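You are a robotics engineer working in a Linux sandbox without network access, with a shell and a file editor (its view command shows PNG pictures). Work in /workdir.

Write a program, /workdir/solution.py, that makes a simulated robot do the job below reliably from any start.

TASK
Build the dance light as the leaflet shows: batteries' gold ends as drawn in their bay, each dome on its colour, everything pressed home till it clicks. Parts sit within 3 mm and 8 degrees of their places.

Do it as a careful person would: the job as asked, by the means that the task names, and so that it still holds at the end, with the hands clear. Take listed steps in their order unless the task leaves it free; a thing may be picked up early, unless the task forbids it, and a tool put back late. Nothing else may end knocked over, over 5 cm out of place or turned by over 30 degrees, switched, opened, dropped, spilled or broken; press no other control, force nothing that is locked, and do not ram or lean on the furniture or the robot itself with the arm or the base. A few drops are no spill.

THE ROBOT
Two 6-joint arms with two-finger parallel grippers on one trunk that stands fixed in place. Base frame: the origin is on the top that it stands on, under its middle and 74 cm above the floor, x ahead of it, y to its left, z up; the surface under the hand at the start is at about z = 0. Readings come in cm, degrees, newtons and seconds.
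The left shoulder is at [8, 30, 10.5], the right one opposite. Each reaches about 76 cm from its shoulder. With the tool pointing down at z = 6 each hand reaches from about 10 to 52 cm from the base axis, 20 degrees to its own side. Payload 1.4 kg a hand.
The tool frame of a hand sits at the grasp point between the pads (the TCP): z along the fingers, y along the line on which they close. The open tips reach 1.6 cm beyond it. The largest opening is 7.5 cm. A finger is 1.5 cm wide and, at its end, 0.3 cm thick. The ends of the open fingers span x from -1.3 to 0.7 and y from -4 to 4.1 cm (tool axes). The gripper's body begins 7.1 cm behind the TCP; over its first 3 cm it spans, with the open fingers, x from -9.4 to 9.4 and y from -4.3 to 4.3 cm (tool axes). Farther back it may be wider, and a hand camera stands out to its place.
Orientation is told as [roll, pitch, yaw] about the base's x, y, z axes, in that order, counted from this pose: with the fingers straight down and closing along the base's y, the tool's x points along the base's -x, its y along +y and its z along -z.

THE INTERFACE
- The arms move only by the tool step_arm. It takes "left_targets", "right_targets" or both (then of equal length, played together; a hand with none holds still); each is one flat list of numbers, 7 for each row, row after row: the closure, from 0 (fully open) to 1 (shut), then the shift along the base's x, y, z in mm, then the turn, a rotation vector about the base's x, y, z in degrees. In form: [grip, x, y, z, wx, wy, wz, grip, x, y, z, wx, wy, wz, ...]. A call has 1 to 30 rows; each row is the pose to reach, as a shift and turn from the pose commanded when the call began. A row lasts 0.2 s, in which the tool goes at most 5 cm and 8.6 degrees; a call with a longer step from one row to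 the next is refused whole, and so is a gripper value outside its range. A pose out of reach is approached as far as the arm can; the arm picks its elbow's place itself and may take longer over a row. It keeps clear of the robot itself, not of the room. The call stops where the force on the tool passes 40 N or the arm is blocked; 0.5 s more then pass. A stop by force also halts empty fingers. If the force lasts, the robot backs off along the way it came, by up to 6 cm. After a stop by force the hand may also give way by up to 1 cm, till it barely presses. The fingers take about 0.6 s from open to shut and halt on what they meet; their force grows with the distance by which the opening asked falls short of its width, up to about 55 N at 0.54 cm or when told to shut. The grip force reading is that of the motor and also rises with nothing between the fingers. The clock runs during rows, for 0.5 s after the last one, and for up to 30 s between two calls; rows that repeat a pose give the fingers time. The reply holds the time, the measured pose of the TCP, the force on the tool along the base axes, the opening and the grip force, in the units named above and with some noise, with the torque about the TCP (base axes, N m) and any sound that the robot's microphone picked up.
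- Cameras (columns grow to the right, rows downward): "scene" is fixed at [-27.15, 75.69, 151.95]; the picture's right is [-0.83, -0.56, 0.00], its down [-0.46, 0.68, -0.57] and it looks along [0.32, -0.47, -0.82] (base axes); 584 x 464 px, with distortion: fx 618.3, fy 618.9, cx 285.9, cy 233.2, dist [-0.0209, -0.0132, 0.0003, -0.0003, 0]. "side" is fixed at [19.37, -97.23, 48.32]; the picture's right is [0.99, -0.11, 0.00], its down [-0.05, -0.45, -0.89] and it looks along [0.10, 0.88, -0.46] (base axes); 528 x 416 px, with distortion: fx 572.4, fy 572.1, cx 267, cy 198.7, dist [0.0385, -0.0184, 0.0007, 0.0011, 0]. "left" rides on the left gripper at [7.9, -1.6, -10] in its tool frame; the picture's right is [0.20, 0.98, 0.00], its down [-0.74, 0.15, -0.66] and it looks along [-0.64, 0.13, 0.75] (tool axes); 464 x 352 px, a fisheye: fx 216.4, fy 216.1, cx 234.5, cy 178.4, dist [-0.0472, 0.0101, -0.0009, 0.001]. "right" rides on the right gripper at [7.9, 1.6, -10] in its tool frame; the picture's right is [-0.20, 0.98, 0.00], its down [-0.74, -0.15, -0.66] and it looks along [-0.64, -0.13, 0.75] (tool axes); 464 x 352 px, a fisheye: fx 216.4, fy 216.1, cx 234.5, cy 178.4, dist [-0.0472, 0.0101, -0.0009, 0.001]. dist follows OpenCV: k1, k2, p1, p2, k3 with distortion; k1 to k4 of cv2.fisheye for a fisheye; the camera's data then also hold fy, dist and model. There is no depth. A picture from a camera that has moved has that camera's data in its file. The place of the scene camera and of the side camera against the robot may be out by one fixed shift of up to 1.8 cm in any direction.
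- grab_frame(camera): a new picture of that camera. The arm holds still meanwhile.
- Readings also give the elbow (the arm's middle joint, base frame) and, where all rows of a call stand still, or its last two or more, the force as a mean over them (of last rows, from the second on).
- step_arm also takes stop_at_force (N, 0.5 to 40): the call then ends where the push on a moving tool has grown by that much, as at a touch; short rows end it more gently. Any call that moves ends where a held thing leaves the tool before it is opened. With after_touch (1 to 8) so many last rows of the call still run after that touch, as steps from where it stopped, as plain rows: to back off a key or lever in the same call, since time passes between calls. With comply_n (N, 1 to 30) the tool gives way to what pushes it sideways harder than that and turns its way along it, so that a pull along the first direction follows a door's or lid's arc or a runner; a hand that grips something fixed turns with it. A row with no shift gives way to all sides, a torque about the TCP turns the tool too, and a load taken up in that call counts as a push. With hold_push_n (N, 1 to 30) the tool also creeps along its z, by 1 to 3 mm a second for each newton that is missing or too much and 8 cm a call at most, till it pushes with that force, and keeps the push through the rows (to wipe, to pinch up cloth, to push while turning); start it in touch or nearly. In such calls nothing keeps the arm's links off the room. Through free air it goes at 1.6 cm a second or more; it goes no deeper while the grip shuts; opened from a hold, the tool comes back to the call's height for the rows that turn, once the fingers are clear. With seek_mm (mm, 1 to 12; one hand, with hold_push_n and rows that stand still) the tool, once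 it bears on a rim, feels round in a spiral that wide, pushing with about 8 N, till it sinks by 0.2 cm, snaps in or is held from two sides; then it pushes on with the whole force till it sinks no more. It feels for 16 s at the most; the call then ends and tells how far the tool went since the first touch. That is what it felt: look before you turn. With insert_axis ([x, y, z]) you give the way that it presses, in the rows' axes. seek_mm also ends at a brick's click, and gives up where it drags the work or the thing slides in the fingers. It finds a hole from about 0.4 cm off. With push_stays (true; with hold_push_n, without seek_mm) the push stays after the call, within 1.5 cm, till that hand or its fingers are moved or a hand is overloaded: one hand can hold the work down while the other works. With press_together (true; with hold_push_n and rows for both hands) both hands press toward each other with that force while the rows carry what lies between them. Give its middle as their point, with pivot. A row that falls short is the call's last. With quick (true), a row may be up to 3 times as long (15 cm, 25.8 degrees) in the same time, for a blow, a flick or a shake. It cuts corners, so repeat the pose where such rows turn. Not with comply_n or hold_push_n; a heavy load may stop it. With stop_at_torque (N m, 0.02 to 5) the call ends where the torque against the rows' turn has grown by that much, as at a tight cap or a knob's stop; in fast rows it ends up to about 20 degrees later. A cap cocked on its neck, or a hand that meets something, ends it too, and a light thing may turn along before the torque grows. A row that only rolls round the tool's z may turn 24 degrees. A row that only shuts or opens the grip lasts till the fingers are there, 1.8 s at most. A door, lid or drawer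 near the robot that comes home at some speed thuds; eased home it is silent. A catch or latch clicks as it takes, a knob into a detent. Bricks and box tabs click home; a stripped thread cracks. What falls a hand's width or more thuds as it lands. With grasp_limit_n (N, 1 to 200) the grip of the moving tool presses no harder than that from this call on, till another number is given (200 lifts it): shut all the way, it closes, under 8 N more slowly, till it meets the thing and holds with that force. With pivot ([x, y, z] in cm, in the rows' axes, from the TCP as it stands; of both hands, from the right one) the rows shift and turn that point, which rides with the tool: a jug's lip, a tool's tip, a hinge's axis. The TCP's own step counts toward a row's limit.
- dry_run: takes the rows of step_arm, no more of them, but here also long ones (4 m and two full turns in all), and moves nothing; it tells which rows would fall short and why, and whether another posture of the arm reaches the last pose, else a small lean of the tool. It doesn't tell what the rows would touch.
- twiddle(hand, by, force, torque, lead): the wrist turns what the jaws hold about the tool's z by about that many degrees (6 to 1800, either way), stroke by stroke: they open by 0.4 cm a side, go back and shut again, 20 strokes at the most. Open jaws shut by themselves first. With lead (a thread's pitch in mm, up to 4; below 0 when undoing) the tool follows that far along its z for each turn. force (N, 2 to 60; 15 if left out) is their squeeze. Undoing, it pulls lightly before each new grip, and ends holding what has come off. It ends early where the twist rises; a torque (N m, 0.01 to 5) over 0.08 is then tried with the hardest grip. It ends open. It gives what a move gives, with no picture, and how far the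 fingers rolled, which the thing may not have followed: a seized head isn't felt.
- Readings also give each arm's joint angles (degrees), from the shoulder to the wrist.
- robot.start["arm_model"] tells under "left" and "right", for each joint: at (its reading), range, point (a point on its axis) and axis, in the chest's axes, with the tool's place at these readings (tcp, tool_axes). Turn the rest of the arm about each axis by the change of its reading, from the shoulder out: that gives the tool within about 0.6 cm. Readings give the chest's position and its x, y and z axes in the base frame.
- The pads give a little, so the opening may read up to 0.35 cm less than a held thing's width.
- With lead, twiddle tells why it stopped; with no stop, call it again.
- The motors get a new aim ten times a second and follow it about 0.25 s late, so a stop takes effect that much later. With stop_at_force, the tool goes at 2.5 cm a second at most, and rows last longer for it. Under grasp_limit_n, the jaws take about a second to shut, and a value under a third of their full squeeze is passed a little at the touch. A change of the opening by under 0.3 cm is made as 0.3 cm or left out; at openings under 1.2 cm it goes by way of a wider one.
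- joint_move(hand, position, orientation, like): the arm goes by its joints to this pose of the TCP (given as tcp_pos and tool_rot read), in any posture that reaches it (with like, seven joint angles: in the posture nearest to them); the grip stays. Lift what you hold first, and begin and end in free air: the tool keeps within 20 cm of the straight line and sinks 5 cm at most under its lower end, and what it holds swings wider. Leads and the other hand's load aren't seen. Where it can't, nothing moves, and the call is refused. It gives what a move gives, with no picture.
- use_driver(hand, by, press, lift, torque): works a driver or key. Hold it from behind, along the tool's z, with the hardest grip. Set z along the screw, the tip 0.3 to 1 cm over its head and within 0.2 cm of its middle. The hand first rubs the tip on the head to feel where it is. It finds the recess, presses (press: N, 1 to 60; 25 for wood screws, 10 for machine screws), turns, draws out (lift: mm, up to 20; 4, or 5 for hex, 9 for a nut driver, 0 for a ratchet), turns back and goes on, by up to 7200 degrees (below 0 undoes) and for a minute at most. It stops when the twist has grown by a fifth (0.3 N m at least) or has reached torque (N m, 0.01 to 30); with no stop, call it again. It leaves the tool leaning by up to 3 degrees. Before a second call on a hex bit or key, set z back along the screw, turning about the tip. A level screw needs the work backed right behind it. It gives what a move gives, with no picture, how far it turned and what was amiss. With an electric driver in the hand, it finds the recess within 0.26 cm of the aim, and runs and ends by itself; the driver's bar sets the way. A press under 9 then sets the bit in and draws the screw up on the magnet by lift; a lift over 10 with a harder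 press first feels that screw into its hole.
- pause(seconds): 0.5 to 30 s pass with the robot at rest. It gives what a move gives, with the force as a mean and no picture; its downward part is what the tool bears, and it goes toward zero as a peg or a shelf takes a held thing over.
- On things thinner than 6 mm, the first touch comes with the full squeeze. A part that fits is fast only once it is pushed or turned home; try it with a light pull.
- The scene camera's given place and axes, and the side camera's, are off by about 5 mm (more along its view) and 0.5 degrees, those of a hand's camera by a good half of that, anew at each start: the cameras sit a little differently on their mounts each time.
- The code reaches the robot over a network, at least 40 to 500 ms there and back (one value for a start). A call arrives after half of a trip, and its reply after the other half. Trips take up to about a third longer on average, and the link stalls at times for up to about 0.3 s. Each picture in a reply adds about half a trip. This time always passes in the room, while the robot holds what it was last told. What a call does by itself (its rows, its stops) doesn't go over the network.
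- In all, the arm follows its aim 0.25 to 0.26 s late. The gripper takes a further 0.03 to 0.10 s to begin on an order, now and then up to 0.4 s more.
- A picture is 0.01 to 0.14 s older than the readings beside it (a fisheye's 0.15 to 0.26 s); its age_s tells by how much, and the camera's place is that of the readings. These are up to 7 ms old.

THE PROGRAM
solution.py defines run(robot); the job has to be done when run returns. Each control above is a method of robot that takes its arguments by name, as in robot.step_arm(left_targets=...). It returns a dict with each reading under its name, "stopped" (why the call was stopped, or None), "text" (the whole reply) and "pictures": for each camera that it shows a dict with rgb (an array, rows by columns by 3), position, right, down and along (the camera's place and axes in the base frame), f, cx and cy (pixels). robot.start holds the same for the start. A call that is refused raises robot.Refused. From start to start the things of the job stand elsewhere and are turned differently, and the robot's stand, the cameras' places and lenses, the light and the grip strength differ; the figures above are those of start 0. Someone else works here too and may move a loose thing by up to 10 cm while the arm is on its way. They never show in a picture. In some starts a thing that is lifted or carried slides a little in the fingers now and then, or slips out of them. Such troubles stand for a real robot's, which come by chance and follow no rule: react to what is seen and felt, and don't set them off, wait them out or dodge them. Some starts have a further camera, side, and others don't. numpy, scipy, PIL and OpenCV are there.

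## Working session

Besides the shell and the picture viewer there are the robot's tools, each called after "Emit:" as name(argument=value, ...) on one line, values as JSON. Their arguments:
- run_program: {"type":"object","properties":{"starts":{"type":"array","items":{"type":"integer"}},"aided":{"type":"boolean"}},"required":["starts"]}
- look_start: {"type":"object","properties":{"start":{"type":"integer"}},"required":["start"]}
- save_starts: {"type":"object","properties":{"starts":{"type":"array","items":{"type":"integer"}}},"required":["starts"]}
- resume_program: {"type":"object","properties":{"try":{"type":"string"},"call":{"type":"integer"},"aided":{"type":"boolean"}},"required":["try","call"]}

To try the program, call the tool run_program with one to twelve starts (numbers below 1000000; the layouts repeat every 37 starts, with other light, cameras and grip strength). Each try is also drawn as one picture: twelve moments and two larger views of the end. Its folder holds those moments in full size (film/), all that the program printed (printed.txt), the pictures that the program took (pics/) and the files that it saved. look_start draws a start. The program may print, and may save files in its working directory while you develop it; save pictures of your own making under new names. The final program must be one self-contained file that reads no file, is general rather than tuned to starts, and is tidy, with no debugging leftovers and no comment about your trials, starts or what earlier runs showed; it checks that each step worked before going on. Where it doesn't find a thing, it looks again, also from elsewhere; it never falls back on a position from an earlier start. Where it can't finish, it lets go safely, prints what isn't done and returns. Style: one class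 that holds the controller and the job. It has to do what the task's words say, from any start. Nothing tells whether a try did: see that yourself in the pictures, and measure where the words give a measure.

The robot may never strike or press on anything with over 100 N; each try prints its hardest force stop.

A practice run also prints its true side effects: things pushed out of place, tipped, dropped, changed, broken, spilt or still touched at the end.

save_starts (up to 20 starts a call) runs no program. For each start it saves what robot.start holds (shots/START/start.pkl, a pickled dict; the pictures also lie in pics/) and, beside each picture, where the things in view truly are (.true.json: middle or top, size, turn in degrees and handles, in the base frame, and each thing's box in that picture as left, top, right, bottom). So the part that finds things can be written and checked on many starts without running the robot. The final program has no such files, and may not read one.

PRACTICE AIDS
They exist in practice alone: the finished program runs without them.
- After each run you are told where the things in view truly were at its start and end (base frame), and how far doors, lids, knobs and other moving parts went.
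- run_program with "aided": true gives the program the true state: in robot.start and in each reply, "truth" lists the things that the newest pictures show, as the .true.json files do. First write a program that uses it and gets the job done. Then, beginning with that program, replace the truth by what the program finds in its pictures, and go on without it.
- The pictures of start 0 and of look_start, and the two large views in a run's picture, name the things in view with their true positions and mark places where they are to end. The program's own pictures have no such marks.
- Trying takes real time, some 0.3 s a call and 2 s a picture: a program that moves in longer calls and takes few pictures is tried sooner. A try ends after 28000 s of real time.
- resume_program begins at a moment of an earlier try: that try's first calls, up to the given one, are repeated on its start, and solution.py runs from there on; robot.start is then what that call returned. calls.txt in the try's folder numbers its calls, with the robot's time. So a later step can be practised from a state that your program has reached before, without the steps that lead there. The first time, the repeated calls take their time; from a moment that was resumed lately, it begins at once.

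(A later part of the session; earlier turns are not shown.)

```bash
cd /workdir; cat src/k_control.py
```

```text
# ---------------------------------------------------------------- the controller and the job

HOVER = 2.5  # how high over a part the hand begins to move straight
RELEASE_GAP = 0.7  # how much wider than a part the fingers are opened to let it go
GRIP_FORCE, NIP_FORCE = 45, 20
FLEX = 0.016  # how far the hand seems to sink for each newton that it presses with
RELAY_COST = 2.5  # how much better a way home by way of the table has to be than the direct one
ATTEMPTS, PATIENCE = 10, 12000  # how often a step is tried, and for how many seconds the job
PICTURE_AGE = 0.35  # a picture shows the past, so the arm has to have been at rest for so long
# The way of the cover's low corner: how far it is from its place, its height, the share of the tilt, and the yaw.
HOOKING = np.array([(0.3, 0.9, 1, 0), (0.3, 0.45, 1, 0), (0.3, 0.2, 1, 0), (0.3, 0, 1, 0), (0.3, 0, 1, 0), (0, 0, 1, 0),
                    (-0.25, 0, 1, 0), (-0.5, 0, 1, 0), (-0.5, 0, 1, 1.5), (-0.5, 0, 0.8, -1.5), (-0.5, 0, 0.6, 1.5),
                    (-0.5, 0, 0.4, -1.5), (-0.5, 0, 0.2, 0.8), (-0.5, 0, 0, -0.8), (-0.5, 0, 0, 1.5), (-0.5, 0, 0, 0),
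                    (-0.5, 0, 0, -1.5), (-0.25, 0, 0, 0), (0, 0, 0, 0), (0, 0, 0, 0)])
# Till the room has been seen, the hands stay high and no farther ahead than they are at the start.
UNSEEN_ROOM = Record(solids=[box(shift(63, 0, 15), (15, 70, 15)), box(shift(30, 0, 4), (25, 70, 5))])


def leaflet():
    """The stages of the job in their order, each with its steps; how the batteries lie is left to be seen."""
    def stage(kind, seats, colours=(None,) * 6):
        return [Record(kind=kind, colour=colour, seat=seat, attempts=0) for seat, colour in zip(seats, colours)]
    return [stage('battery', [None, None]), stage('cover', [shift(BAY[0], 0, 3.6)]), stage('bulb', shift(SOCKETS + 0.65 * Z)),
            stage('dome', shift(SOCKETS), HUES), stage('knob', [shift(SHAFT)]), stage('spindle', [shift(HUB + 1.2 * Z)]),
            stage('ball', [shift(HUB + 10.55 * Z)])]


def is_covered(part, parts):
    """Whether a part that is built in has another built in over it."""
    lid = {'battery': 'cover', 'bulb': 'dome'}.get(part.kind)
    return any(other.built and other.kind == lid and norm((other.seat - part.seat)[:2, 3]) < 3 for other in parts)


def is_parked(arm):
    return np.abs(arm.q - PARKED).max() < 5


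def roominess(gap):
    """What a gap between the hand and the things round it is worth."""
    return 6 * np.minimum(gap, 0.4) + np.minimum(gap, 1.5) + 20 * np.minimum(gap - 0.05, 0)


class Setback(Exception):
    """A step did not work out and has to be begun again."""


class NoWay(Setback):
    """The arm cannot get to where it is wanted."""


class DanceLight:

    def __init__(self, robot):
        self.robot = robot
        self.arms = [Record(name=name, side=side, errors=slice(first, first + 17), grip=0.0, held=None,
                            greys=np.ones((1, 3)), play=FRICTION.copy(), slack=np.zeros(6), motors=None)
                     for name, side, first in (('left', 1, 0), ('right', -1, 17))]
        self.room, self.wood, self.parts = UNSEEN_ROOM, [], []
        self.read(robot.start)
        for arm in self.arms:
            arm.command = arm.motors.copy()
            picture = robot.start['pictures'].get(arm.name) or self.grab(arm.name)
            arm.seat = invert(links(arm.side, arm.motors)[6]) @ camera_pose(picture)
        self.state = np.zeros(37)  # the errors of both arms, then x, y and yaw of the base
        self.state[34] = 30
        self.covariance = np.diag(np.r_[ARM_SPREAD, ARM_SPREAD, 5, 5, 20] ** 2)
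        self.mistakes = []  # the parts that a closer look did not bear out
        self.failures = []  # the poses of the tool at which taking or pressing a part went wrong
        self.stages, self.surveys = leaflet(), 0
        self.random = np.random.default_rng(0)

    # ---- readings

    def read(self, reply):
        self.reply = reply
        for arm in self.arms:
            pose = shift(reply[arm.name + '_tcp_pos'])
            pose[:3, :3] = Rotation.from_euler('xyz', reply[arm.name + '_tool_rot'], degrees=True).as_matrix()
            motors = solve_joints(arm.side, pose @ DOWN)
            told = np.delete(reply[arm.name + '_joint angles'], 2)
            if not np.all(np.abs(motors - told) < 0.5):
                motors = told
            if arm.motors is not None:
                arm.slack = np.clip(arm.slack + motors - arm.motors, -BACKLASH, BACKLASH)
            arm.motors, arm.q = motors, motors - arm.slack
            arm.width = reply[arm.name + '_gripper_width']
            arm.force = np.array(reply[arm.name + '_ft_force'])
        self.listen(reply)

    def listen(self, reply):
        """Keeps track of which parts are fast: a snap is a part going home, a pop is one coming loose."""
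        def how_far(part):
            return min(norm(middle_of(part.kind, self.place_of(part)) - self.tool(arm)[:3, 3]) for arm in self.arms)
        for sound in re.findall('snap|pop', reply.get('heard') or ''):
            held = [arm.held for arm in self.arms if arm.held]
            built = sorted((part for part in self.parts if part.built and not is_covered(part, self.parts)), key=how_far)
            for part in [part for part in held + built if part.fast == (sound == 'pop')][:1]:
                part.fast = sound == 'snap'
                self.note(sound, part.kind, part.colour)

    def grab(self, camera):
        reply = self.robot.grab_frame(camera=camera)
        self.listen(reply)
        return reply['pictures'][camera]

    def other(self, arm):
        return self.arms[arm is self.arms[0]]

    def tool(self, arm, q=None):
        return true_tool(arm.side, self.state[arm.errors], arm.q if q is None else q)

    def postures(self, arm, tool):
        return readings_for(arm.side, self.state[arm.errors], tool)

    def camera_seat(self, arm):
        return arm.seat @ twist(self.state[arm.errors][11:])

    @property
    def kit(self):
        return kit_pose(self.state[34:])

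    def look(self, arm):
        """A picture from the hand's camera, with the hand itself marked as hiding the room."""
        time.sleep(PICTURE_AGE)
        view = make_view(self.grab(arm.name))
        view.tool = self.tool(arm)
        view.pose = view.tool @ self.camera_seat(arm)
        arm.lens = mask_hand(view, arm.width)
        arm.greys = np.vstack([arm.greys, table_greys(arm.lens)])[:1500]
        arm.lens.cast = np.median(arm.greys, 0).astype(np.float32)
        return arm.lens

    # ---- moving

    def send(self, arm, commands, **options):
        """Plays joint commands as rows of the tool's pose; False if the arm was stopped."""
        commands = np.clip(commands, *(LIMITS + [1.5, -1.5]).T)
        poses = links(arm.side, np.vstack([arm.command, commands]))[6]
        rows = np.c_[np.full(len(commands), arm.grip), 10 * (poses[1:, :3, 3] - poses[0, :3, 3]),
                     untwist(poses[1:] @ invert(poses[0]))[:, 3:]]
        self.read(self.robot.step_arm(**{arm.name + '_targets': rows.ravel().tolist()}, **options))
        arm.command = arm.motors.copy() if self.reply['stopped'] else commands[-1]
        if 'out of reach' in self.reply['text']:
            self.anchor(arm, arm.motors)
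            raise NoWay('the %s arm fell short' % arm.name)
        return not self.reply['stopped']

    def anchor(self, arm, q):
        """Makes sure of what the arm is commanded, by a move by joints to a posture that it all but has."""
        tool, arm.command = links(arm.side, q)[6], q.copy()
        self.read(self.robot.joint_move(hand=arm.name, position=tool[:3, 3].tolist(), like=np.insert(q, 2, 0).tolist(),
                                        orientation=Rotation.from_matrix((tool @ DOWN)[:3, :3]).as_euler('xyz', True).tolist()))

    def drive(self, arm, corners, pace=4.5, **options):
        """Plays joint commands along straight stretches, no more than pace cm a row."""
        fine = np.vstack([arm.command, corners])
        fine = np.vstack([np.linspace(a, b, 2 + int(np.abs(b - a).max()))[1:] for a, b in zip(fine, fine[1:])])
        poses = links(arm.side, np.vstack([arm.command, fine]))[6]
        effort = np.cumsum(np.maximum(norm(np.diff(poses[:, :3, 3], axis=0)) / pace,
                                      norm(untwist(poses[1:] @ invert(poses[:-1]))[:, 3:]) / 8.2) + 1e-6)
        marks = np.linspace(0, effort[-1], 2 + int(effort[-1]))[1:]
        commands = np.stack([np.interp(marks, np.r_[0, effort], np.r_[a, b]) for a, b in zip(arm.command, fine.T)], 1)
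        return all(self.send(arm, commands[first:first + 20], **options) for first in range(0, len(commands), 20))

    def lead(self, arm, path):
        """Commands that run ahead of a path of postures by what friction and backlash hold the joints back."""
        commands, at, ahead, play = [], arm.q, arm.command - arm.q, arm.play + BACKLASH
        for q in path:
            moving, way = np.abs(q - at) > 0.03, np.sign(q - at)
            needed = play * np.interp(np.abs(q - at), (0.1, 0.8), (0.7, 1))
            ahead = np.where(moving, way * np.clip(way * ahead, needed, play + 0.3), np.clip(ahead, -play - 0.3, play + 0.3))
            at = np.where(moving, q, at)
            commands.append(at + ahead)
        return np.array(commands)

    def follow(self, arm, path, pace=4.5):
        if not self.drive(arm, self.lead(arm, path), pace):
            raise Setback('the %s arm was stopped: %s' % (arm.name, self.reply['stopped']))

    def solids(self, ignore=None):
        """All that stands on the table."""
        loose = [part for part in self.parts if part is not ignore and all(part is not arm.held for arm in self.arms)]
        return (self.room.solids + self.wood + kit_solids(self.kit)
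                + [solid for part in loose for solid in part_solids(part.kind, self.place_of(part))])

    def own_gap(self, arm, q, balls, now=False):
        """How far the hand is from the robot itself: now, or once the other arm has made way."""
        other, frames = self.other(arm), links(arm.side, q)
        solids = ROBOT_FEET + arm_solids(other.side, other.q if now or other.held else PARKED)
        return np.minimum(clearance(apply(frames[6], balls[:, :3]), balls[:, 3], solids),
                          clearance(apply(invert(frames[1]) @ frames[6], balls[:, :3]), balls[:, 3], [UPPER_ARM_SOLID]))

    def gap(self, arm, q, balls=None, ignore=None, sag=0.0, now=False):
        """How far the arm is from everything else at each posture; its hand is as it is now unless given as balls."""
        other = self.other(arm)
        if balls is None:
            load = apply(arm.held.grasp, skin(arm.held.kind, 8)) if arm.held else np.zeros((0, 3))
            balls = np.vstack([hand_balls(arm.side, arm.width), np.c_[load, np.zeros(len(load))]])
        middles, radii = arm_balls(arm.side, q + self.state[arm.errors][:6])
        points = np.concatenate([apply(self.tool(arm, q), balls[:, :3]), middles], 1) - sag * Z
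        gaps = [clearance(points, np.r_[balls[:, 3], radii], self.solids(ignore) + [TABLE]), self.own_gap(arm, q, balls, now)]
        if now or other.held:
            gaps.append(clearance(middles, radii, arm_solids(other.side, other.q)))
        return np.min(gaps, 0)

    def route(self, arm, goal):
        """The corners of a way to a posture that keeps clear of everything."""
        def is_clear(a, b):
            path = np.linspace(a, b, 3 + int(np.abs(b - a).max() / 2))
            away = np.abs(path[:, None] - [arm.q, goal]).max(2)
            return np.all(self.gap(arm, path, now=True) > np.minimum((ends - 0.25 + 0.06 * away).min(1), 2.0))

        def ways_out(q):
            tool = self.tool(arm, q)
            lifted = [shift(0, 0, rise) @ tool @ shift(0, 0, -back) for rise, back in ((4, 0), (2, 5), (10, 0), (6, 9))]
            folded = [q + share * (PARKED - q) * [0, 1, 1, 0, 0, 0] for share in (0.3, 0.6, 1)]
            return [[q]] + [[q, via] for via in list(self.postures(arm, np.array(lifted))) + folded
                            if joint_margin(via) > 0 and is_clear(q, via)]

        def length(way):
            return (20 + np.abs(np.diff(way, axis=0)).max(1)).sum()
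        ends = self.gap(arm, np.array([arm.q, goal]), now=True)
        if is_clear(arm.q, goal):
            return [goal]
        trees = ways_out(arm.q), ways_out(goal)
        pairs = [(first, last) for first in trees[0] for last in trees[1]]
        for _ in range(300):
            for first, last in sorted(pairs, key=lambda pair: length(pair[0] + pair[1][::-1])):
                if is_clear(first[-1], last[-1]):
                    way, corners = first + last[::-1], []
                    while len(way) > 1:
                        way = way[next((k for k in range(len(way) - 1, 1, -1) if is_clear(way[0], way[k])), 1):]
                        corners.append(way[0])
                    return corners
            target = self.random.uniform([-70, -40, 40, -30, 40, -110], [90, 50, 140, 85, 140, 110])
            nearest = [min(tree, key=lambda way: norm(way[-1] - target)) for tree in trees]
            steps = [way[-1] + (target - way[-1]) * min(1, 35 / norm(target - way[-1])) for way in nearest]
            pairs = []
            for k, (way, step) in enumerate(zip(nearest, steps)):
                if is_clear(way[-1], step):
                    trees[k].append(way + [step])
                    pair = [trees[k][-1], min(trees[1 - k], key=lambda other: norm(other[-1] - step))]
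                    pairs.append(pair[::1 - 2 * k])
        raise NoWay('no clear way for the %s arm' % arm.name)

    def travel(self, arm, goal):
        other = self.other(arm)
        if np.isnan(goal).any():
            raise NoWay('the %s arm is too short' % arm.name)
        if goal is not PARKED and not other.held and not is_parked(other):
            self.park(other)
        for corner in self.route(arm, goal):
            self.follow(arm, [corner], 3.0 if arm.held else 4.5)

    def park(self, arm):
        self.travel(arm, PARKED)
        self.anchor(arm, PARKED)

    def line(self, arm, tool):
        """The postures that lead the tool along a straight line."""
        start = self.tool(arm)
        count = 2 + int(norm(tool[:3, 3] - start[:3, 3]))
        path = self.postures(arm, between(start, tool, np.linspace(0, 1, count)[1:]))
        if np.isnan(path).any():
            raise Setback('out of reach')
        return np.clip(path, *LIMITS.T)

    def glide(self, arm, tool, pace=1.0):
        self.follow(arm, self.line(arm, tool), pace)

    def settle(self, arm, tool, point, tolerance, most):
        """Nudges the joints till a point in the tool's axes rests where it would at the pose."""
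        for _ in range(most):
            if norm((apply(self.tool(arm), point) - apply(tool, point)) / tolerance) < 1:
                break
            self.glide(arm, tool, 0.15)

    def press(self, arm, tool, point, force, way=()):
        """Aims the tool at a pose and winds the soft joints up so far that it bears down on the point with the force."""
        q = self.line(arm, tool)[-1]
        wound = wind_up(arm.side, q, point, force)
        wound *= min(1, MOST_WIND_UP / (np.abs(wound).max() + 1e-9))
        last = q + np.clip(10 * wound, -1, 1) * (arm.play + BACKLASH) + wound
        self.drive(arm, list(self.lead(arm, way)) + [last], 0.2 + force / 25 if force else 0.8)

    def set_grip(self, arm, width, **options):
        arm.grip = float(np.clip(1 - width / OPENING, 0, 1))
        self.send(arm, np.tile(arm.command, (2, 1)), **options)

    # ---- looking

    def viewpoints(self, arm, target, reach, steepest=35, count=1500, gap=2.5):
        """Postures from which the camera sees the target clear of the fingers, at most so far from straight down."""
        random = self.random
        slant, azimuth = steepest * np.sqrt(random.uniform(0, 1, count)), random.uniform(-180, 180, count)
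        sight = turn(2, azimuth) @ turn(1, 180 - slant) @ turn(2, random.uniform(-180, 180, count))
        tools = (shift(target) @ sight @ shift(0, 0, -reach) @ turn(1, random.uniform(10, 24, count))
                 @ shift(-arm.seat[:3, 3]))
        q = self.postures(arm, tools)
        q = q[joint_margin(q) > 5][:250]
        return q[self.gap(arm, q) > gap] if len(q) else q

    def survey(self, arm, spots, reach=32, most=8):
        """Takes pictures till each of the spots on the table has been seen twice from near and above."""
        targets = spots[self.random.integers(0, len(spots), 30)]
        choices = np.vstack([self.viewpoints(arm, target, reach, 40, 60) for target in targets])
        cameras = self.tool(arm, choices) @ self.camera_seat(arm)
        away = cameras[:, None, :3, 3] - spots
        worth = np.clip(2.2 - norm(away) / reach, 0, 1) * np.clip((60 - angle_between(away, Z)) / 25, 0, 1)
        worth *= is_free(arm.lens, project(moved(arm.lens, np.eye(4)), apply(invert(cameras), spots)))
        wanted, chosen = np.full(len(spots), 1.8), []
        while len(choices) and len(chosen) < most:
            gain = np.minimum(worth, wanted).dot(wanted)
            if gain.max() < 0.04 * len(spots):
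                break
            chosen.append(choices[gain.argmax()])
            wanted = np.maximum(wanted - worth[gain.argmax()], 0)
            worth[norm(cameras[:, :3, 3] - cameras[gain.argmax(), :3, 3]) < 0.3 * reach] = 0
        return list(self.tour(arm, chosen))

    def tour(self, arm, postures):
        """Yields a picture from each of the postures that the arm can get to."""
        while postures:
            postures.sort(key=lambda q: np.abs(q - arm.q).max())
            try:
                self.travel(arm, postures.pop(0))
            except NoWay:
                continue
            yield self.look(arm)

    def sight_kit(self, arm, view):
        """Learns from a picture of the base where it stands and how the arm is truly built.

        Gives the pose that the base has for this arm in this posture, or None if the picture does not show it.
        """
        domed = [part.colour for part in self.parts if part.kind == 'dome' and part.built]
        solids = kit_solids(np.eye(4))[4:]
        solids += [solid for part in self.parts if part.built for solid in part_solids(part.kind, part.seat)]
        if arm.held:
            solids += part_solids(arm.held.kind, invert(self.kit) @ view.tool @ arm.held.grasp)
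        kit, matches = find_kit(view, domed)
        if kit is not None:
            fit = fit_discs(view, align_to_spots(view, kit, matches, domed), solids)
        else:
            kit, fit = self.kit, fit_discs(view, invert(self.kit) @ view.pose, solids)
        if not fit:
            return None
        camera, spread = fit

        def misfit(state):
            errors = state[arm.errors]
            expected = invert(kit_pose(state[34:])) @ true_tool(arm.side, errors, arm.q) @ arm.seat @ twist(errors[11:])
            return untwist(shift(-HUB) @ expected @ invert(camera) @ shift(HUB))
        noise = spread + np.diag(ARM_NOISE ** 2)
        slope, miss = jacobian(misfit, self.state), misfit(self.state)
        if miss @ np.linalg.solve(slope @ self.covariance @ slope.T + noise, miss) > 40 or self.covariance[36, 36] > 99:
            self.forget_kit(5, 20)
            self.state[34:] = *apply(kit, HUB)[:2], heading(kit[:3, 0])
        state = self.state
        for _ in range(3):
            slope = jacobian(misfit, state)
            gain = self.covariance @ slope.T @ np.linalg.inv(slope @ self.covariance @ slope.T + noise)
            state = self.state - gain @ (misfit(state) + slope @ (self.state - state))
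        self.state, self.covariance = state, self.covariance - gain @ slope @ self.covariance
        self.note('kit', arm.name, miss, misfit(state), state[34:], np.sqrt(np.diag(spread)))
        leeway = np.diag((3 * ARM_NOISE) ** 2)
        return self.kit @ about_hub(leeway @ np.linalg.solve(leeway + spread, misfit(state)))

    def forget_kit(self, shifted, turned):
        """Allows for the base having been moved by about so much."""
        self.covariance[34:, 34:] += np.diag([shifted, shifted, turned]) ** 2

    def find_base(self, arm):
        """Looks for the base from above, first where it is thought to be and then round about."""
        hub = apply(self.kit, HUB)
        for target in np.vstack([hub, hub, hub + circle(12, 0, 5), [(25, y, TOP) for y in (0, 25, -25)]]):
            choices = self.viewpoints(arm, target, 26 if arm.held is None else 30)
            if len(choices):
                self.travel(arm, choices[np.abs(choices - arm.q).max(1).argmin()])
                if self.sight_kit(arm, self.look(arm)) is not None:
                    return
        raise Setback('the base is not to be seen')

    def calibrate(self, arm):
        """Looks at the base from postures that differ as much as may be."""
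        self.find_base(arm)
        hub = apply(self.kit, HUB)
        choices = np.vstack([self.viewpoints(arm, hub, reach, 50) for reach in (15, 20, 25)])
        chosen = [arm.q]
        for _ in range(7):
            apart = norm((choices[:, None] - chosen) * [1, 1, 1, 1, 1, 0.7]).min(1)
            chosen.append(choices[apart.argmax()])
        for view in self.tour(arm, chosen[1:]):
            self.sight_kit(arm, view)

    def take_stock(self):
        """Looks over the whole table to learn what stands where; every other time from nearer by."""
        self.surveys += 1
        reach = 32 if self.surveys % 2 else 27
        spots = np.stack(combinations(np.arange(10, 70, 3.0), np.arange(-63, 64, 3.0), [0]), 1)
        if self.room is not UNSEEN_ROOM:
            spots = spots[at_cells(self.room.open, spots) > 0.5]
        views = []
        for arm in self.arms:
            far = norm(spots[:, :2] - [6, 30 * arm.side])
            views += self.survey(arm, spots[(spots[:, 1] * arm.side > -3) & (far > 7) & (far < 63)], reach, int(8200 / reach ** 2))
            self.find_base(arm)
        self.park(arm)
        for view in views:
            blank_out(view, apply(self.kit, KIT_SIZE * np.stack(combinations((-1, 0, 1), (-1, 0, 1), (0, 1)), 1)), 1)
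        covered = room_round([box(self.kit, KIT_SIZE)], 1) < 0
        if self.room is UNSEEN_ROOM:
            self.room = map_room(views, covered) or UNSEEN_ROOM
            if self.room is UNSEEN_ROOM:
                raise Setback('the mats and the leaflet are not to be seen')
        built, known = ([part for part in self.parts if part.built == state] for state in (True, False))
        guesses = find_parts(views, self.room, ~covered)
        if self.surveys > 1 and sum(part.fit > 0 for part in choose_parts(built, guesses)) + len(built) < sum(map(len, self.stages)):
            guesses += self.search_base(built, covered)
        for part in guesses:
            part.fit -= 0.15 * sum(norm((other.pose - part.pose)[:3, 3]) < 2 for other in alike(self.mistakes, part))
        for part in known:
            part.fit = min(part.fit - 0.1, -0.05)
        loose = choose_parts(built, guesses + known)
        self.parts, self.wood = built + loose, find_wood(views, self.room, loose)
        self.note('stock', [(part.kind, part.colour, round(part.fit, 2), middle_of(part.kind, part.pose)) for part in loose])

    def deck(self):
        """The blocks of the base on which a part may come to lie."""
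        shut = any(part.built and part.kind == 'cover' for part in self.parts)
        return kit_solids(self.kit)[:4] + [box(self.kit, (*KIT_SIZE[:2], TOP if shut else BAY[2]))]

    def search_base(self, built, covered):
        """Guesses at loose parts on the base itself."""
        spots = apply(self.kit, KIT_SIZE * np.stack(combinations(np.linspace(-1, 1, 7), np.linspace(-1, 1, 5), [1]), 1))
        arm = self.arms[int(self.kit[1, 3] < 0)]
        views = self.survey(arm, spots, 24, 4)
        self.park(arm)
        taken = [solid for part in built if part.kind != 'cover' for solid in part_solids(part.kind, self.place_of(part))]
        room = Record(floors=self.deck(), tall=self.room.tall, open=np.ones_like(covered))
        guesses = find_parts(views, room, covered & (room_round(taken + self.room.tall, TOP + 1.2) > 0.3)) if views else []
        for part in guesses:
            part.fit -= 0.1
        return guesses

    def note(self, *what):
        pass
```

```bash
cd /workdir; cat src/n_handle.py src/p_job.py
```

```text
    # ---- handling a part

    def inspect(self, arm, part):
        """Looks closely at a loose part, from as many sides as it takes to be sure how it lies."""
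        middle, views = middle_of(part.kind, part.pose), []
        reach = 22 if part.kind in ('ball', 'cover') else 16
        choices = np.vstack([self.viewpoints(arm, middle, reach + more, 48, 2000, 1.5) for more in (0, 5, 11)])
        sights = (self.tool(arm, choices) @ arm.seat)[:, :3, 3] - middle
        cost, apart, fit = 2 * angle_between(sights, Z) + 10 * norm(sights), np.full(len(choices), 45.0), -1
        for _ in range(min(5, len(choices))):
            best = (cost + np.abs(choices - arm.q).max(1) - 7 * np.minimum(apart, 35 + 5 * len(views))).argmin()
            apart = np.minimum(apart, angle_between(sights, sights[best]))
            views += self.tour(arm, [choices[best]])
            if len(views) >= 2 + (part.kind in ('knob', 'ball', 'spindle')):
                pose, fit, lead = locate_closely(views, part, levels_near(self.room.floors + self.deck(), middle))
                self.note('inspect', len(views), middle_of(part.kind, pose) - middle, pose[:3, 2], fit, lead)
                if fit > KINDS[part.kind].least + 0.2 and lead > 0.1 or fit < KINDS[part.kind].least - 0.15 or len(views) > 3:
                    break
        if fit < KINDS[part.kind].least:
            self.mistakes.append(part)
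            self.parts = [other for other in self.parts if other is not part]
            raise Setback('the %s is not where it was seen' % part.kind)
        part.pose = pose

    def resight(self, views, part, pose, axes, spread, sways=(0,)):
        """Where a part is, and how well it fits there, going by pictures that are all taken from about one side."""
        poses = axes @ turn(1, np.array(sways)) @ invert(axes) @ pose
        rough = scan(views, part, poses, 0.6, 0.08, middle_of(part.kind, pose) - views[-1].pose[:3, 3], 0.15)[0]
        pose = refine(views, part.kind, rough, rough @ invert(pose) @ axes, spread, (0.15, 0.1, 0.1))
        return pose, match(views, part.kind, pose)

    def pick(self, part, plan):
        """Takes hold of a part, with a last look at it from just above."""
        arm, middle, take = plan.arm, middle_of(part.kind, part.pose), plan.take
        self.set_grip(arm, plan.grip.opening)
        self.travel(arm, self.postures(arm, shift(0, 0, HOVER) @ take))
        view = mask_hand(self.look(arm), arm.width + 0.2, 0)
        if not hidden(view, middle[None], self.room.solids + kit_solids(self.kit)[:4])[0]:
            pose, fit = self.resight([view], part, part.pose, shift(middle), [0.15, 0.15, 0.1, 0.5, 0.5, 1.5])
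            self.note('hover', middle_of(part.kind, pose) - middle, fit, looks_right([view], part, pose))
            if fit + looks_right([view], part, pose) < -0.05:
                raise Setback('the %s is no longer under the hand' % part.kind)
            if fit > 0.35 + 0.1 * (part.kind == 'ball'):
                take, part.pose = pose @ invert(part.pose) @ take, pose
        self.glide(arm, shift(0, 0, 0.7) @ take)
        self.glide(arm, take, 0.25)
        self.settle(arm, take, FINGER_TIP * Z, [0.13, 0.13, 0.16], 3)
        self.set_grip(arm, 0, grasp_limit_n=GRIP_FORCE if plan.grip.firm else NIP_FORCE)
        if plan.grip.width == NIP_WIDTH:
            self.nip_deeper(arm)
        grasp = invert(self.tool(arm)) @ part.pose
        pinch = apply(grasp, plan.height * Z)
        arm.held, part.grip, part.pinch, part.grasp = part, plan.grip, pinch * [1, 0, 1], shift(0, -pinch[1], 0) @ grasp
        part.built = False
        self.note('shut', arm.width, pinch)
        if not self.is_held(arm) or plan.grip.firm and arm.width < plan.grip.width - 0.25:
            self.let_go(arm)
            raise Setback('the fingers missed the %s' % part.kind)

    def nip_deeper(self, arm):
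        """Goes deeper over the ball's globe till the opening shows that the fingertips have enough of it."""
        for _ in range(2):
            if NIP_WIDTH - 1.3 < arm.width < NIP_WIDTH - 0.12:
                now, wanted = np.sqrt(BALL_LYING ** 2 - (np.array([arm.width, NIP_WIDTH]) + 0.15) ** 2 / 4)
                self.note('nip', arm.width, now - wanted)
                self.set_grip(arm, OPENING)
                self.glide(arm, self.tool(arm) @ shift(0, 0, min(now - wanted, 0.7)), 0.15)
                self.set_grip(arm, 0)

    def lift(self, arm):
        self.glide(arm, shift(0, 0, 1) @ self.tool(arm), 0.4)
        self.glide(arm, shift(0, 0, HOVER - 0.5) @ self.tool(arm))

    def is_held(self, arm):
        grip = arm.held.grip
        return grip.play[0] < arm.width - grip.width < grip.play[1]

    def see_held(self, arm, views, sways=(0,)):
        """Learns from pictures how the part sits in the fingers."""
        part, tool = arm.held, self.tool(arm)
        if not self.is_held(arm):
            raise Setback('the %s has slipped' % part.kind)
        views = [mask_hand(view, arm.width + 0.3, 0) for view in views]
        for view in views:
            view.pose, view.plain = tool @ invert(view.tool) @ view.pose, False
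        before = tool @ part.grasp
        pose, fit = self.resight(views, part, before, tool @ shift(part.pinch), [0.1, 0.1, 0.1, 0.7, 1.5, 0.7], sways)
        part.grasp = invert(tool) @ pose
        self.note('held', apply(pose, KINDS[part.kind].nose * Z) - apply(before, KINDS[part.kind].nose * Z),
                  angle_between(pose[:3, 2], before[:3, 2]), fit, arm.width)

    def see_ball(self, arm, goal):
        """Learns how the ball hangs over the spindle, with the other hand's camera looking on from the side."""
        other, spindle = self.other(arm), next(part for part in self.parts if part.kind == 'spindle')
        if is_parked(other):
            target = goal[:3, 3] - 2 * Z
            choices = np.vstack([self.viewpoints(other, target, reach, 88, 5000) for reach in (20, 24, 28, 33)])
            sights = (self.tool(other, choices) @ other.seat)[:, :3, 3] - target
            cost = 2 * np.abs(angle_between(sights, Z) - 78) - 90 * np.abs(unit(sights) @ self.tool(arm)[:3, 1]) + 2 * norm(sights)
            view = next((view for q in choices[np.argsort(cost)[:4]] for view in self.tour(other, [q])), None)
            if view is None:
                return
        else:
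            view = self.look(other)
        place = goal @ invert(arm.held.seat) @ spindle.seat
        seen, fit = self.resight([view], spindle, place, place, [0.1, 0.1, 0.1, 0.05, 0.05, 0.05])
        self.note('spindle', (seen - place)[:3, 3], fit, view.pose[:3, 3] - goal[:3, 3], self.tool(arm)[:3, 1])
        if fit > 0.3:
            view.pose = place @ invert(seen) @ view.pose
        view.field, view.tool = view.free, self.tool(arm)
        self.see_held(arm, [self.look(arm), view], np.arange(-26, 27, 2))

    def holding_at(self, arm, goal, like):
        """The tool's pose, near another, that puts the held part at a goal."""
        part = arm.held
        return nearest_twin(part.kind, goal, like @ part.grasp) @ invert(part.grasp)

    def bring_over(self, arm, leave):
        """Holds the part over its seat and looks at both; gives the seat's pose and the tool's pose there."""
        part, checked = arm.held, False
        for _ in range(4):
            goal = self.kit @ part.seat
            above = shift(0, 0, KINDS[part.kind].clear + 1.5) @ self.holding_at(arm, goal, leave)
            aside = shift(2.5 * unit(self.kit[:3, :3] @ (HUB - part.seat[:3, 3] + 0.1 * X) * [1, 1, 0]) + 1.5 * Z) @ above
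            q = self.postures(arm, np.array([aside, shift(0, 0, 1.5) @ above, above]))
            q = q[joint_margin(q) > 0]
            if not len(q):
                raise NoWay('the place of the %s is out of reach' % part.kind)
            self.travel(arm, q[np.minimum(self.gap(arm, q), 1.0).argmax()])
            self.forget_kit(0.05, 0.15)
            views = [self.look(arm)]
            kit = self.sight_kit(arm, views[0])
            if kit is None and not checked:
                self.find_base(arm)
                checked = True
            elif norm((self.kit @ part.seat - goal)[:3, 3]) < 1:
                self.glide(arm, above)
                views.append(self.look(arm))
                kit = next(kit for kit in (self.sight_kit(arm, views[1]), kit, self.kit) if kit is not None)
                self.see_held(arm, views)
                goal = kit @ part.seat
                if part.kind == 'ball':
                    self.see_ball(arm, goal)
                tool = self.holding_at(arm, goal, leave)
                if joint_margin(self.postures(arm, tool)) > -1:
                    return goal, tool
            (leave,), (score,) = self.options(arm, part, self.kit @ part.seat, invert(part.grasp)[None], part.grip, True)
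            if not score > -3:
                break
        raise Setback('the %s cannot be brought over its place in this grasp' % part.kind)

    def press_home(self, arm, point, forces):
        """Presses the held part down where it is, harder and harder till it clicks, and eases off without pulling."""
        tool, sunk = self.tool(arm), 0.1
        for force in forces:
            if not arm.held.fast:
                self.press(arm, tool, point, force)
                sunk = max(0.1, (tool - self.tool(arm))[2, 3] - FLEX * force)
                self.note('press', force, (self.tool(arm) - tool)[:3, 3], arm.force, arm.held.fast, self.reply['stopped'])
        self.press(arm, shift(0, 0, -sunk) @ tool, point, 0)

    def peck(self, arm, goal, tool):
        """Feels for the hole, always where it most likely is, and presses there; True once the part sits in it."""
        part, kind = arm.held, KINDS[arm.held.kind]
        nose, mouth = apply(part.grasp, kind.nose * Z), apply(goal, kind.nose * Z)
        swings = part.kind == 'ball'  # it is held so far from its nose that a touch may turn it in the fingers
        steps = np.arange(-0.72, 0.73, 0.04)
        holes = np.stack(combinations(steps, steps, steps[::2]), 1).reshape(len(steps) ** 2, -1, 3)
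        sight = unit(apply(tool, arm.seat[:3, 3]) - mouth)
        doubt = ((0.08 + 0.012 * norm(nose - part.pinch)) ** 2 * np.eye(3) + 0.17 ** 2 * np.outer(sight, sight)
                 + 0.08 ** 2 * np.outer(Z, Z))
        # How likely it is that the hole is at each place and depth, and that this grasp can make the part click, or cannot.
        belief = np.multiply.outer([0.9, 0.1], (1 + (holes @ np.linalg.inv(doubt) * holes).sum(-1) / 4) ** -3.5)
        places, depths = holes[:, 0] * [1, 1, 0], holes[0, :, 2]
        nearness = np.exp(-(norm(places[:, None] - places) / kind.catch) ** 2 / 2)
        bias, presses = np.zeros(3), 0

        def miss():
            return apply(self.tool(arm), nose) - mouth

        def likely(height):
            return (1 + (height / 0.1) ** 2 / 3) ** -2
        self.glide(arm, shift(0, 0, kind.clear + 0.4) @ tool, 0.4)
        for count in range(14):
            sought = belief[int(belief[1].sum() > 0.7 * belief.sum())]
            aim = places[(nearness @ sought.sum(1)).argmax()] + Z * np.average(depths, weights=sought.sum(0))
            if count:
                self.glide(arm, shift(miss() * [1, 1, 0] + (aim[2] + kind.rim + 0.35) * Z) @ tool, 0.3)
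                if swings:
                    self.see_ball(arm, goal)
                    nose, tool = apply(part.grasp, kind.nose * Z), self.holding_at(arm, goal, tool)
            seated = shift(aim - bias) @ tool
            hover = shift(0, 0, kind.rim + (0.3 if count else 0.45)) @ seated
            self.glide(arm, hover, 0.3)
            self.settle(arm, hover, nose, [0.08, 0.08, 0.27], 2)
            way = self.line(arm, shift(0, 0, kind.rim - 0.2) @ seated)
            for height in (kind.rim / 2, 0) if swings else (0,):
                self.press(arm, shift(0, 0, height) @ seated, mouth, 2, way)
                touch, way = miss(), ()
                if touch[2] > aim[2] + height + 0.3:
                    break
            bias += 0.5 * (touch - aim) * [1, 1, 0]
            inside = 0.9 * np.exp(-(norm(places - touch * [1, 1, 0]) / (1.2 * kind.catch)) ** 3)[:, None]
            sunk = belief * inside * likely(touch[2] - depths - 0.08)
            stuck = belief * (1 - inside) * (likely(touch[2] - depths - kind.rim + 0.08) + 0.003)
            chance = sunk[0].sum() / (sunk + stuck).sum()
            self.note('peck', aim, touch, arm.force[2], chance, sunk[1].sum() / (sunk + stuck).sum())
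            if not part.fast and not (-0.9 < touch[2] < kind.rim + 0.7 + 9 * (count < 2) and self.is_held(arm)):
                break
            if chance > 0.12 or part.fast:
                self.press_home(arm, mouth, (18, 25) if chance > 0.4 else (18,))
                sunk[0] *= 0.03 if chance > 0.4 else 0.2
                presses += 1
            if part.fast:
                return True
            if swings and touch[2] < aim[2] + 0.4:
                self.see_ball(arm, goal)
                if norm((self.place_of(part) - goal)[:3, 3]) < 0.55:
                    return True
            elif sunk.sum() > 0.9 * (sunk + stuck).sum():
                return True
            belief = (sunk + stuck) / (sunk + stuck).sum()
            if presses > 3 or self.unfastened():
                break
        self.glide(arm, shift(miss() * [1, 1, 0] + (kind.clear + 1.5) * Z) @ tool, 0.5)
        return False

    def hook(self, arm, goal, tool):
        """Sets the cover into its close recess with one corner first, then presses; True once it has clicked."""
        inset, height, tilt, yaw = HOOKING.T
        for count, (x, y) in enumerate(2 * [(1, 1), (-1, -1), (1, -1), (-1, 1)]):
            corner, steep = goal @ shift(PLATE * [x, y, 0]), 1 + 0.3 * (count > 3)
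            tools = (corner @ shift(-x * inset, -y * inset, height) @ turn(0, -2.7 * y * steep * tilt)
                     @ turn(1, 4.8 * x * steep * tilt) @ turn(2, yaw) @ invert(corner) @ tool)
            q = self.postures(arm, tools[1:])
            if not joint_margin(q).min() > -1 or not self.is_held(arm):
                continue
            self.glide(arm, tools[0], 0.3)
            self.settle(arm, tools[0], apply(invert(tool), corner[:3, 3]), [0.1, 0.1, 0.25], 2)
            load = np.minimum(np.arange(len(q)) / 3, 1)[:, None] * wind_up(arm.side, q[0], goal[:3, 3], 4)
            self.send(arm, self.lead(arm, q) + load)
            self.note('hook', count, untwist(invert(goal) @ self.tool(arm) @ invert(tool) @ goal), arm.force)
            self.press_home(arm, goal[:3, 3], (18, 25))
            if arm.held.fast:
                return True
            self.glide(arm, shift(0, 0, 1.2) @ self.tool(arm), 0.4)
        return False

    def insert(self, part, plan):
        """Leaves the held part in its place, pressed home if this grasp can do that."""
        feel = self.hook if part.kind == 'cover' else self.peck
        for _ in range(3 if part.kind in ('cover', 'ball') else 2):
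            if feel(plan.arm, *self.bring_over(plan.arm, plan.leave)):
                return self.let_go(plan.arm, built=True)
            if self.unfastened():
                raise Setback('a %s has come loose' % self.unfastened()[0].kind)
        raise Setback('the %s did not click home' % part.kind)

    def unfastened(self):
        return [part for part in self.parts if part.built and not part.fast]

    def fasten(self, part):
        """Takes a part that sits loose in its place in the grasp that is best for pressing, and presses it home."""
        self.find_base(self.arms[int(self.kit[1, 3] < 0)])
        homes = self.ends(part, self.kit @ part.seat, self.arms, True)
        plan = self.carry(part, homes, homes)
        part.pose, plan.take = shift(0, 0, 0.3) @ self.kit @ part.seat, shift(0, 0, 0.3) @ plan.take
        self.note('fasten', part.kind, plan.arm.name, plan.take[:3, 2], plan.score)
        try:
            if not np.isfinite(plan.score):
                raise NoWay('there is no way to press the %s' % part.kind)
            self.pick(part, plan)
        except Setback:
            part.built = False
            self.failures.append(plan.leave)
            raise
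        self.press_home(plan.arm, part.pose[:3, 3], (18, 26))
        if part.fast:
            return self.let_go(plan.arm, built=True)
        self.failures.append(plan.leave)
        self.lift(plan.arm)
        self.insert(part, plan)

    def lay_down(self, arm, rest, leave):
        part = arm.held
        tool, middle = self.holding_at(arm, rest, leave), middle_of(part.kind, rest)
        self.travel(arm, self.postures(arm, shift(0, 0, HOVER) @ tool))
        self.glide(arm, shift(0, 0, 0.5) @ tool)
        self.press(arm, tool, middle, 2)
        self.press(arm, self.tool(arm), middle, 0)
        part.pose = shift((self.tool(arm) - tool)[:3, 3] * [1, 1, 0]) @ rest
        self.let_go(arm)

    def put_aside(self, arm):
        """Lays down what the hand holds, where it can well be taken again."""
        part = arm.held
        rests = [rest for _, rest in self.rests(part, self.ends(part, self.kit @ part.seat, self.arms, True))[:300]]
        as_held = shift(0, 0, -(skin(part.kind, 8) @ (self.tool(arm) @ part.grasp)[2, :3]).min())
        as_held[:3, :3] = (self.tool(arm) @ part.grasp)[:3, :3]
        for count, rest in enumerate(2 * (rests + list(shift(self.free_spots(part)) @ as_held))):
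            (leave,), (score,) = self.options(arm, part, rest, invert(part.grasp)[None], part.grip)
            if score > 2 - count / 50:
                return self.lay_down(arm, rest, leave)
        raise Setback('there is no place for the %s' % part.kind)

    def let_go(self, arm, built=False):
        self.set_grip(arm, arm.held.grip.width + RELEASE_GAP)
        arm.held.built, arm.held = built, None
        self.lift(arm)

    def build_in(self, part):
        """Brings a loose part home, by way of a better place on the table if need be."""
        for _ in range(4):
            arm, pose = self.plan(part, self.arms).arm, part.pose
            self.inspect(arm, part)
            plan = self.plan(part, self.arms if angle_between(pose[:3, 2], part.pose[:3, 2]) > 40 else [arm])
            if plan.arm is not arm:
                continue
            if not np.isfinite(plan.score):
                raise Setback('there is no way to take the %s' % part.kind)
            self.note('plan', plan.arm.name, plan.rest is None or plan.rest[:3, 3], plan.score, plan.grip.width, plan.take[:3, 2], plan.leave[:3, 2],
                      self.postures(plan.arm, plan.leave))
            try:
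                self.pick(part, plan)
                self.lift(plan.arm)
                if plan.rest is None:
                    return self.insert(part, plan)
                self.lay_down(plan.arm, plan.rest, plan.leave)
            except Setback:
                self.failures += [plan.take, plan.leave]
                raise
        raise Setback('the %s could not be brought into a good grasp' % part.kind)
    # ---- the job

    def get_ready(self):
        for arm in self.arms:
            self.follow(arm, [PARKED])
        for arm in self.arms:
            self.calibrate(arm)

    def battery_seats(self):
        """The poses of the batteries, as they are drawn on the floor of their bay."""
        arm, sides = self.arms[int(apply(self.kit, BAY)[1] < 0)], np.zeros(2)
        for reach in (22, 25, 28) * 2:
            for view in self.tour(arm, list(self.viewpoints(arm, apply(self.kit, BAY), reach, 25, 3000)[:1])):
                if self.sight_kit(arm, view) is not None:
                    sides += [gold_side(view, self.kit, seat) for seat in BATTERY_SEATS]
            self.note('gold', sides)
            if np.abs(sides).min() > 0.2:
                return [frame([BAY[0], seat, 2.1], side * Y) for seat, side in zip(BATTERY_SEATS, sides)]
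        raise Setback('the drawing in the battery bay cannot be made out')

    def recover(self):
        """Frees the hands after a setback and takes the arms out of the way."""
        for arm in self.arms:
            if arm.held and arm.held.fast:
                self.let_go(arm, built=True)
            if arm.held:
                self.set_grip(arm, 0)
                if self.is_held(arm):
                    self.put_aside(arm)
                else:
                    self.parts = [part for part in self.parts if part is not arm.held]
                    self.let_go(arm)
        for arm in sorted(self.arms, key=lambda arm: -np.abs(arm.q - PARKED).max()):
            self.park(arm)

    def persist(self, action):
        """Tries an action till it has worked."""
        for attempt in range(ATTEMPTS):
            try:
                if attempt:
                    self.recover()
                return action()
            except (Setback, ValueError, self.robot.Refused) as setback:
                print('Setback: %s' % setback)
        raise Setback('gave up')

    def steps_left(self):
        """For each stage that is not complete, the steps that are still to do."""
        stages = [[step for step in steps if not any(part.fast and part.seat is step.seat for part in self.parts)]
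                  for steps in self.stages]
        return [steps for steps in stages if steps]

    def do_one(self):
        """Does one of the steps that may come next."""
        if self.unfastened():
            return self.fasten(self.unfastened()[0])
        for steps in self.steps_left()[:1]:
            if len([part for part in self.parts if part.kind == steps[0].kind and not part.built]) < len(steps):
                self.take_stock()
            step, part = self.easiest(steps)
            self.note('=====', step.kind, step.colour, step.seat[:3, 3], part.pose[:3, 3])
            step.attempts, part.seat = step.attempts + 1, step.seat
            self.build_in(part)

    def prepare(self):
        self.persist(self.get_ready)
        self.persist(self.take_stock)
        for step, seat in zip(self.stages[0], self.persist(self.battery_seats)):
            step.seat = seat

    def build(self):
        """Does the steps of the leaflet in their order; within a stage the order is free."""
        try:
            self.prepare()
            while self.steps_left() and self.reply['time'] < PATIENCE:
                self.persist(self.do_one)
        except Setback:
            pass
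        self.stand_clear()
        left = [' '.join(filter(None, (step.colour, step.kind))) for steps in self.steps_left() for step in steps]
        print('Not done: ' + ', '.join(left) if left else 'The dance light is built.')

    def stand_clear(self):
        """Ends with empty hands, away from the work."""
        try:
            self.persist(self.recover)
        except Setback:
            for arm in self.arms:
                self.set_grip(arm, OPENING)


def run(robot):
    DanceLight(robot).build()
```

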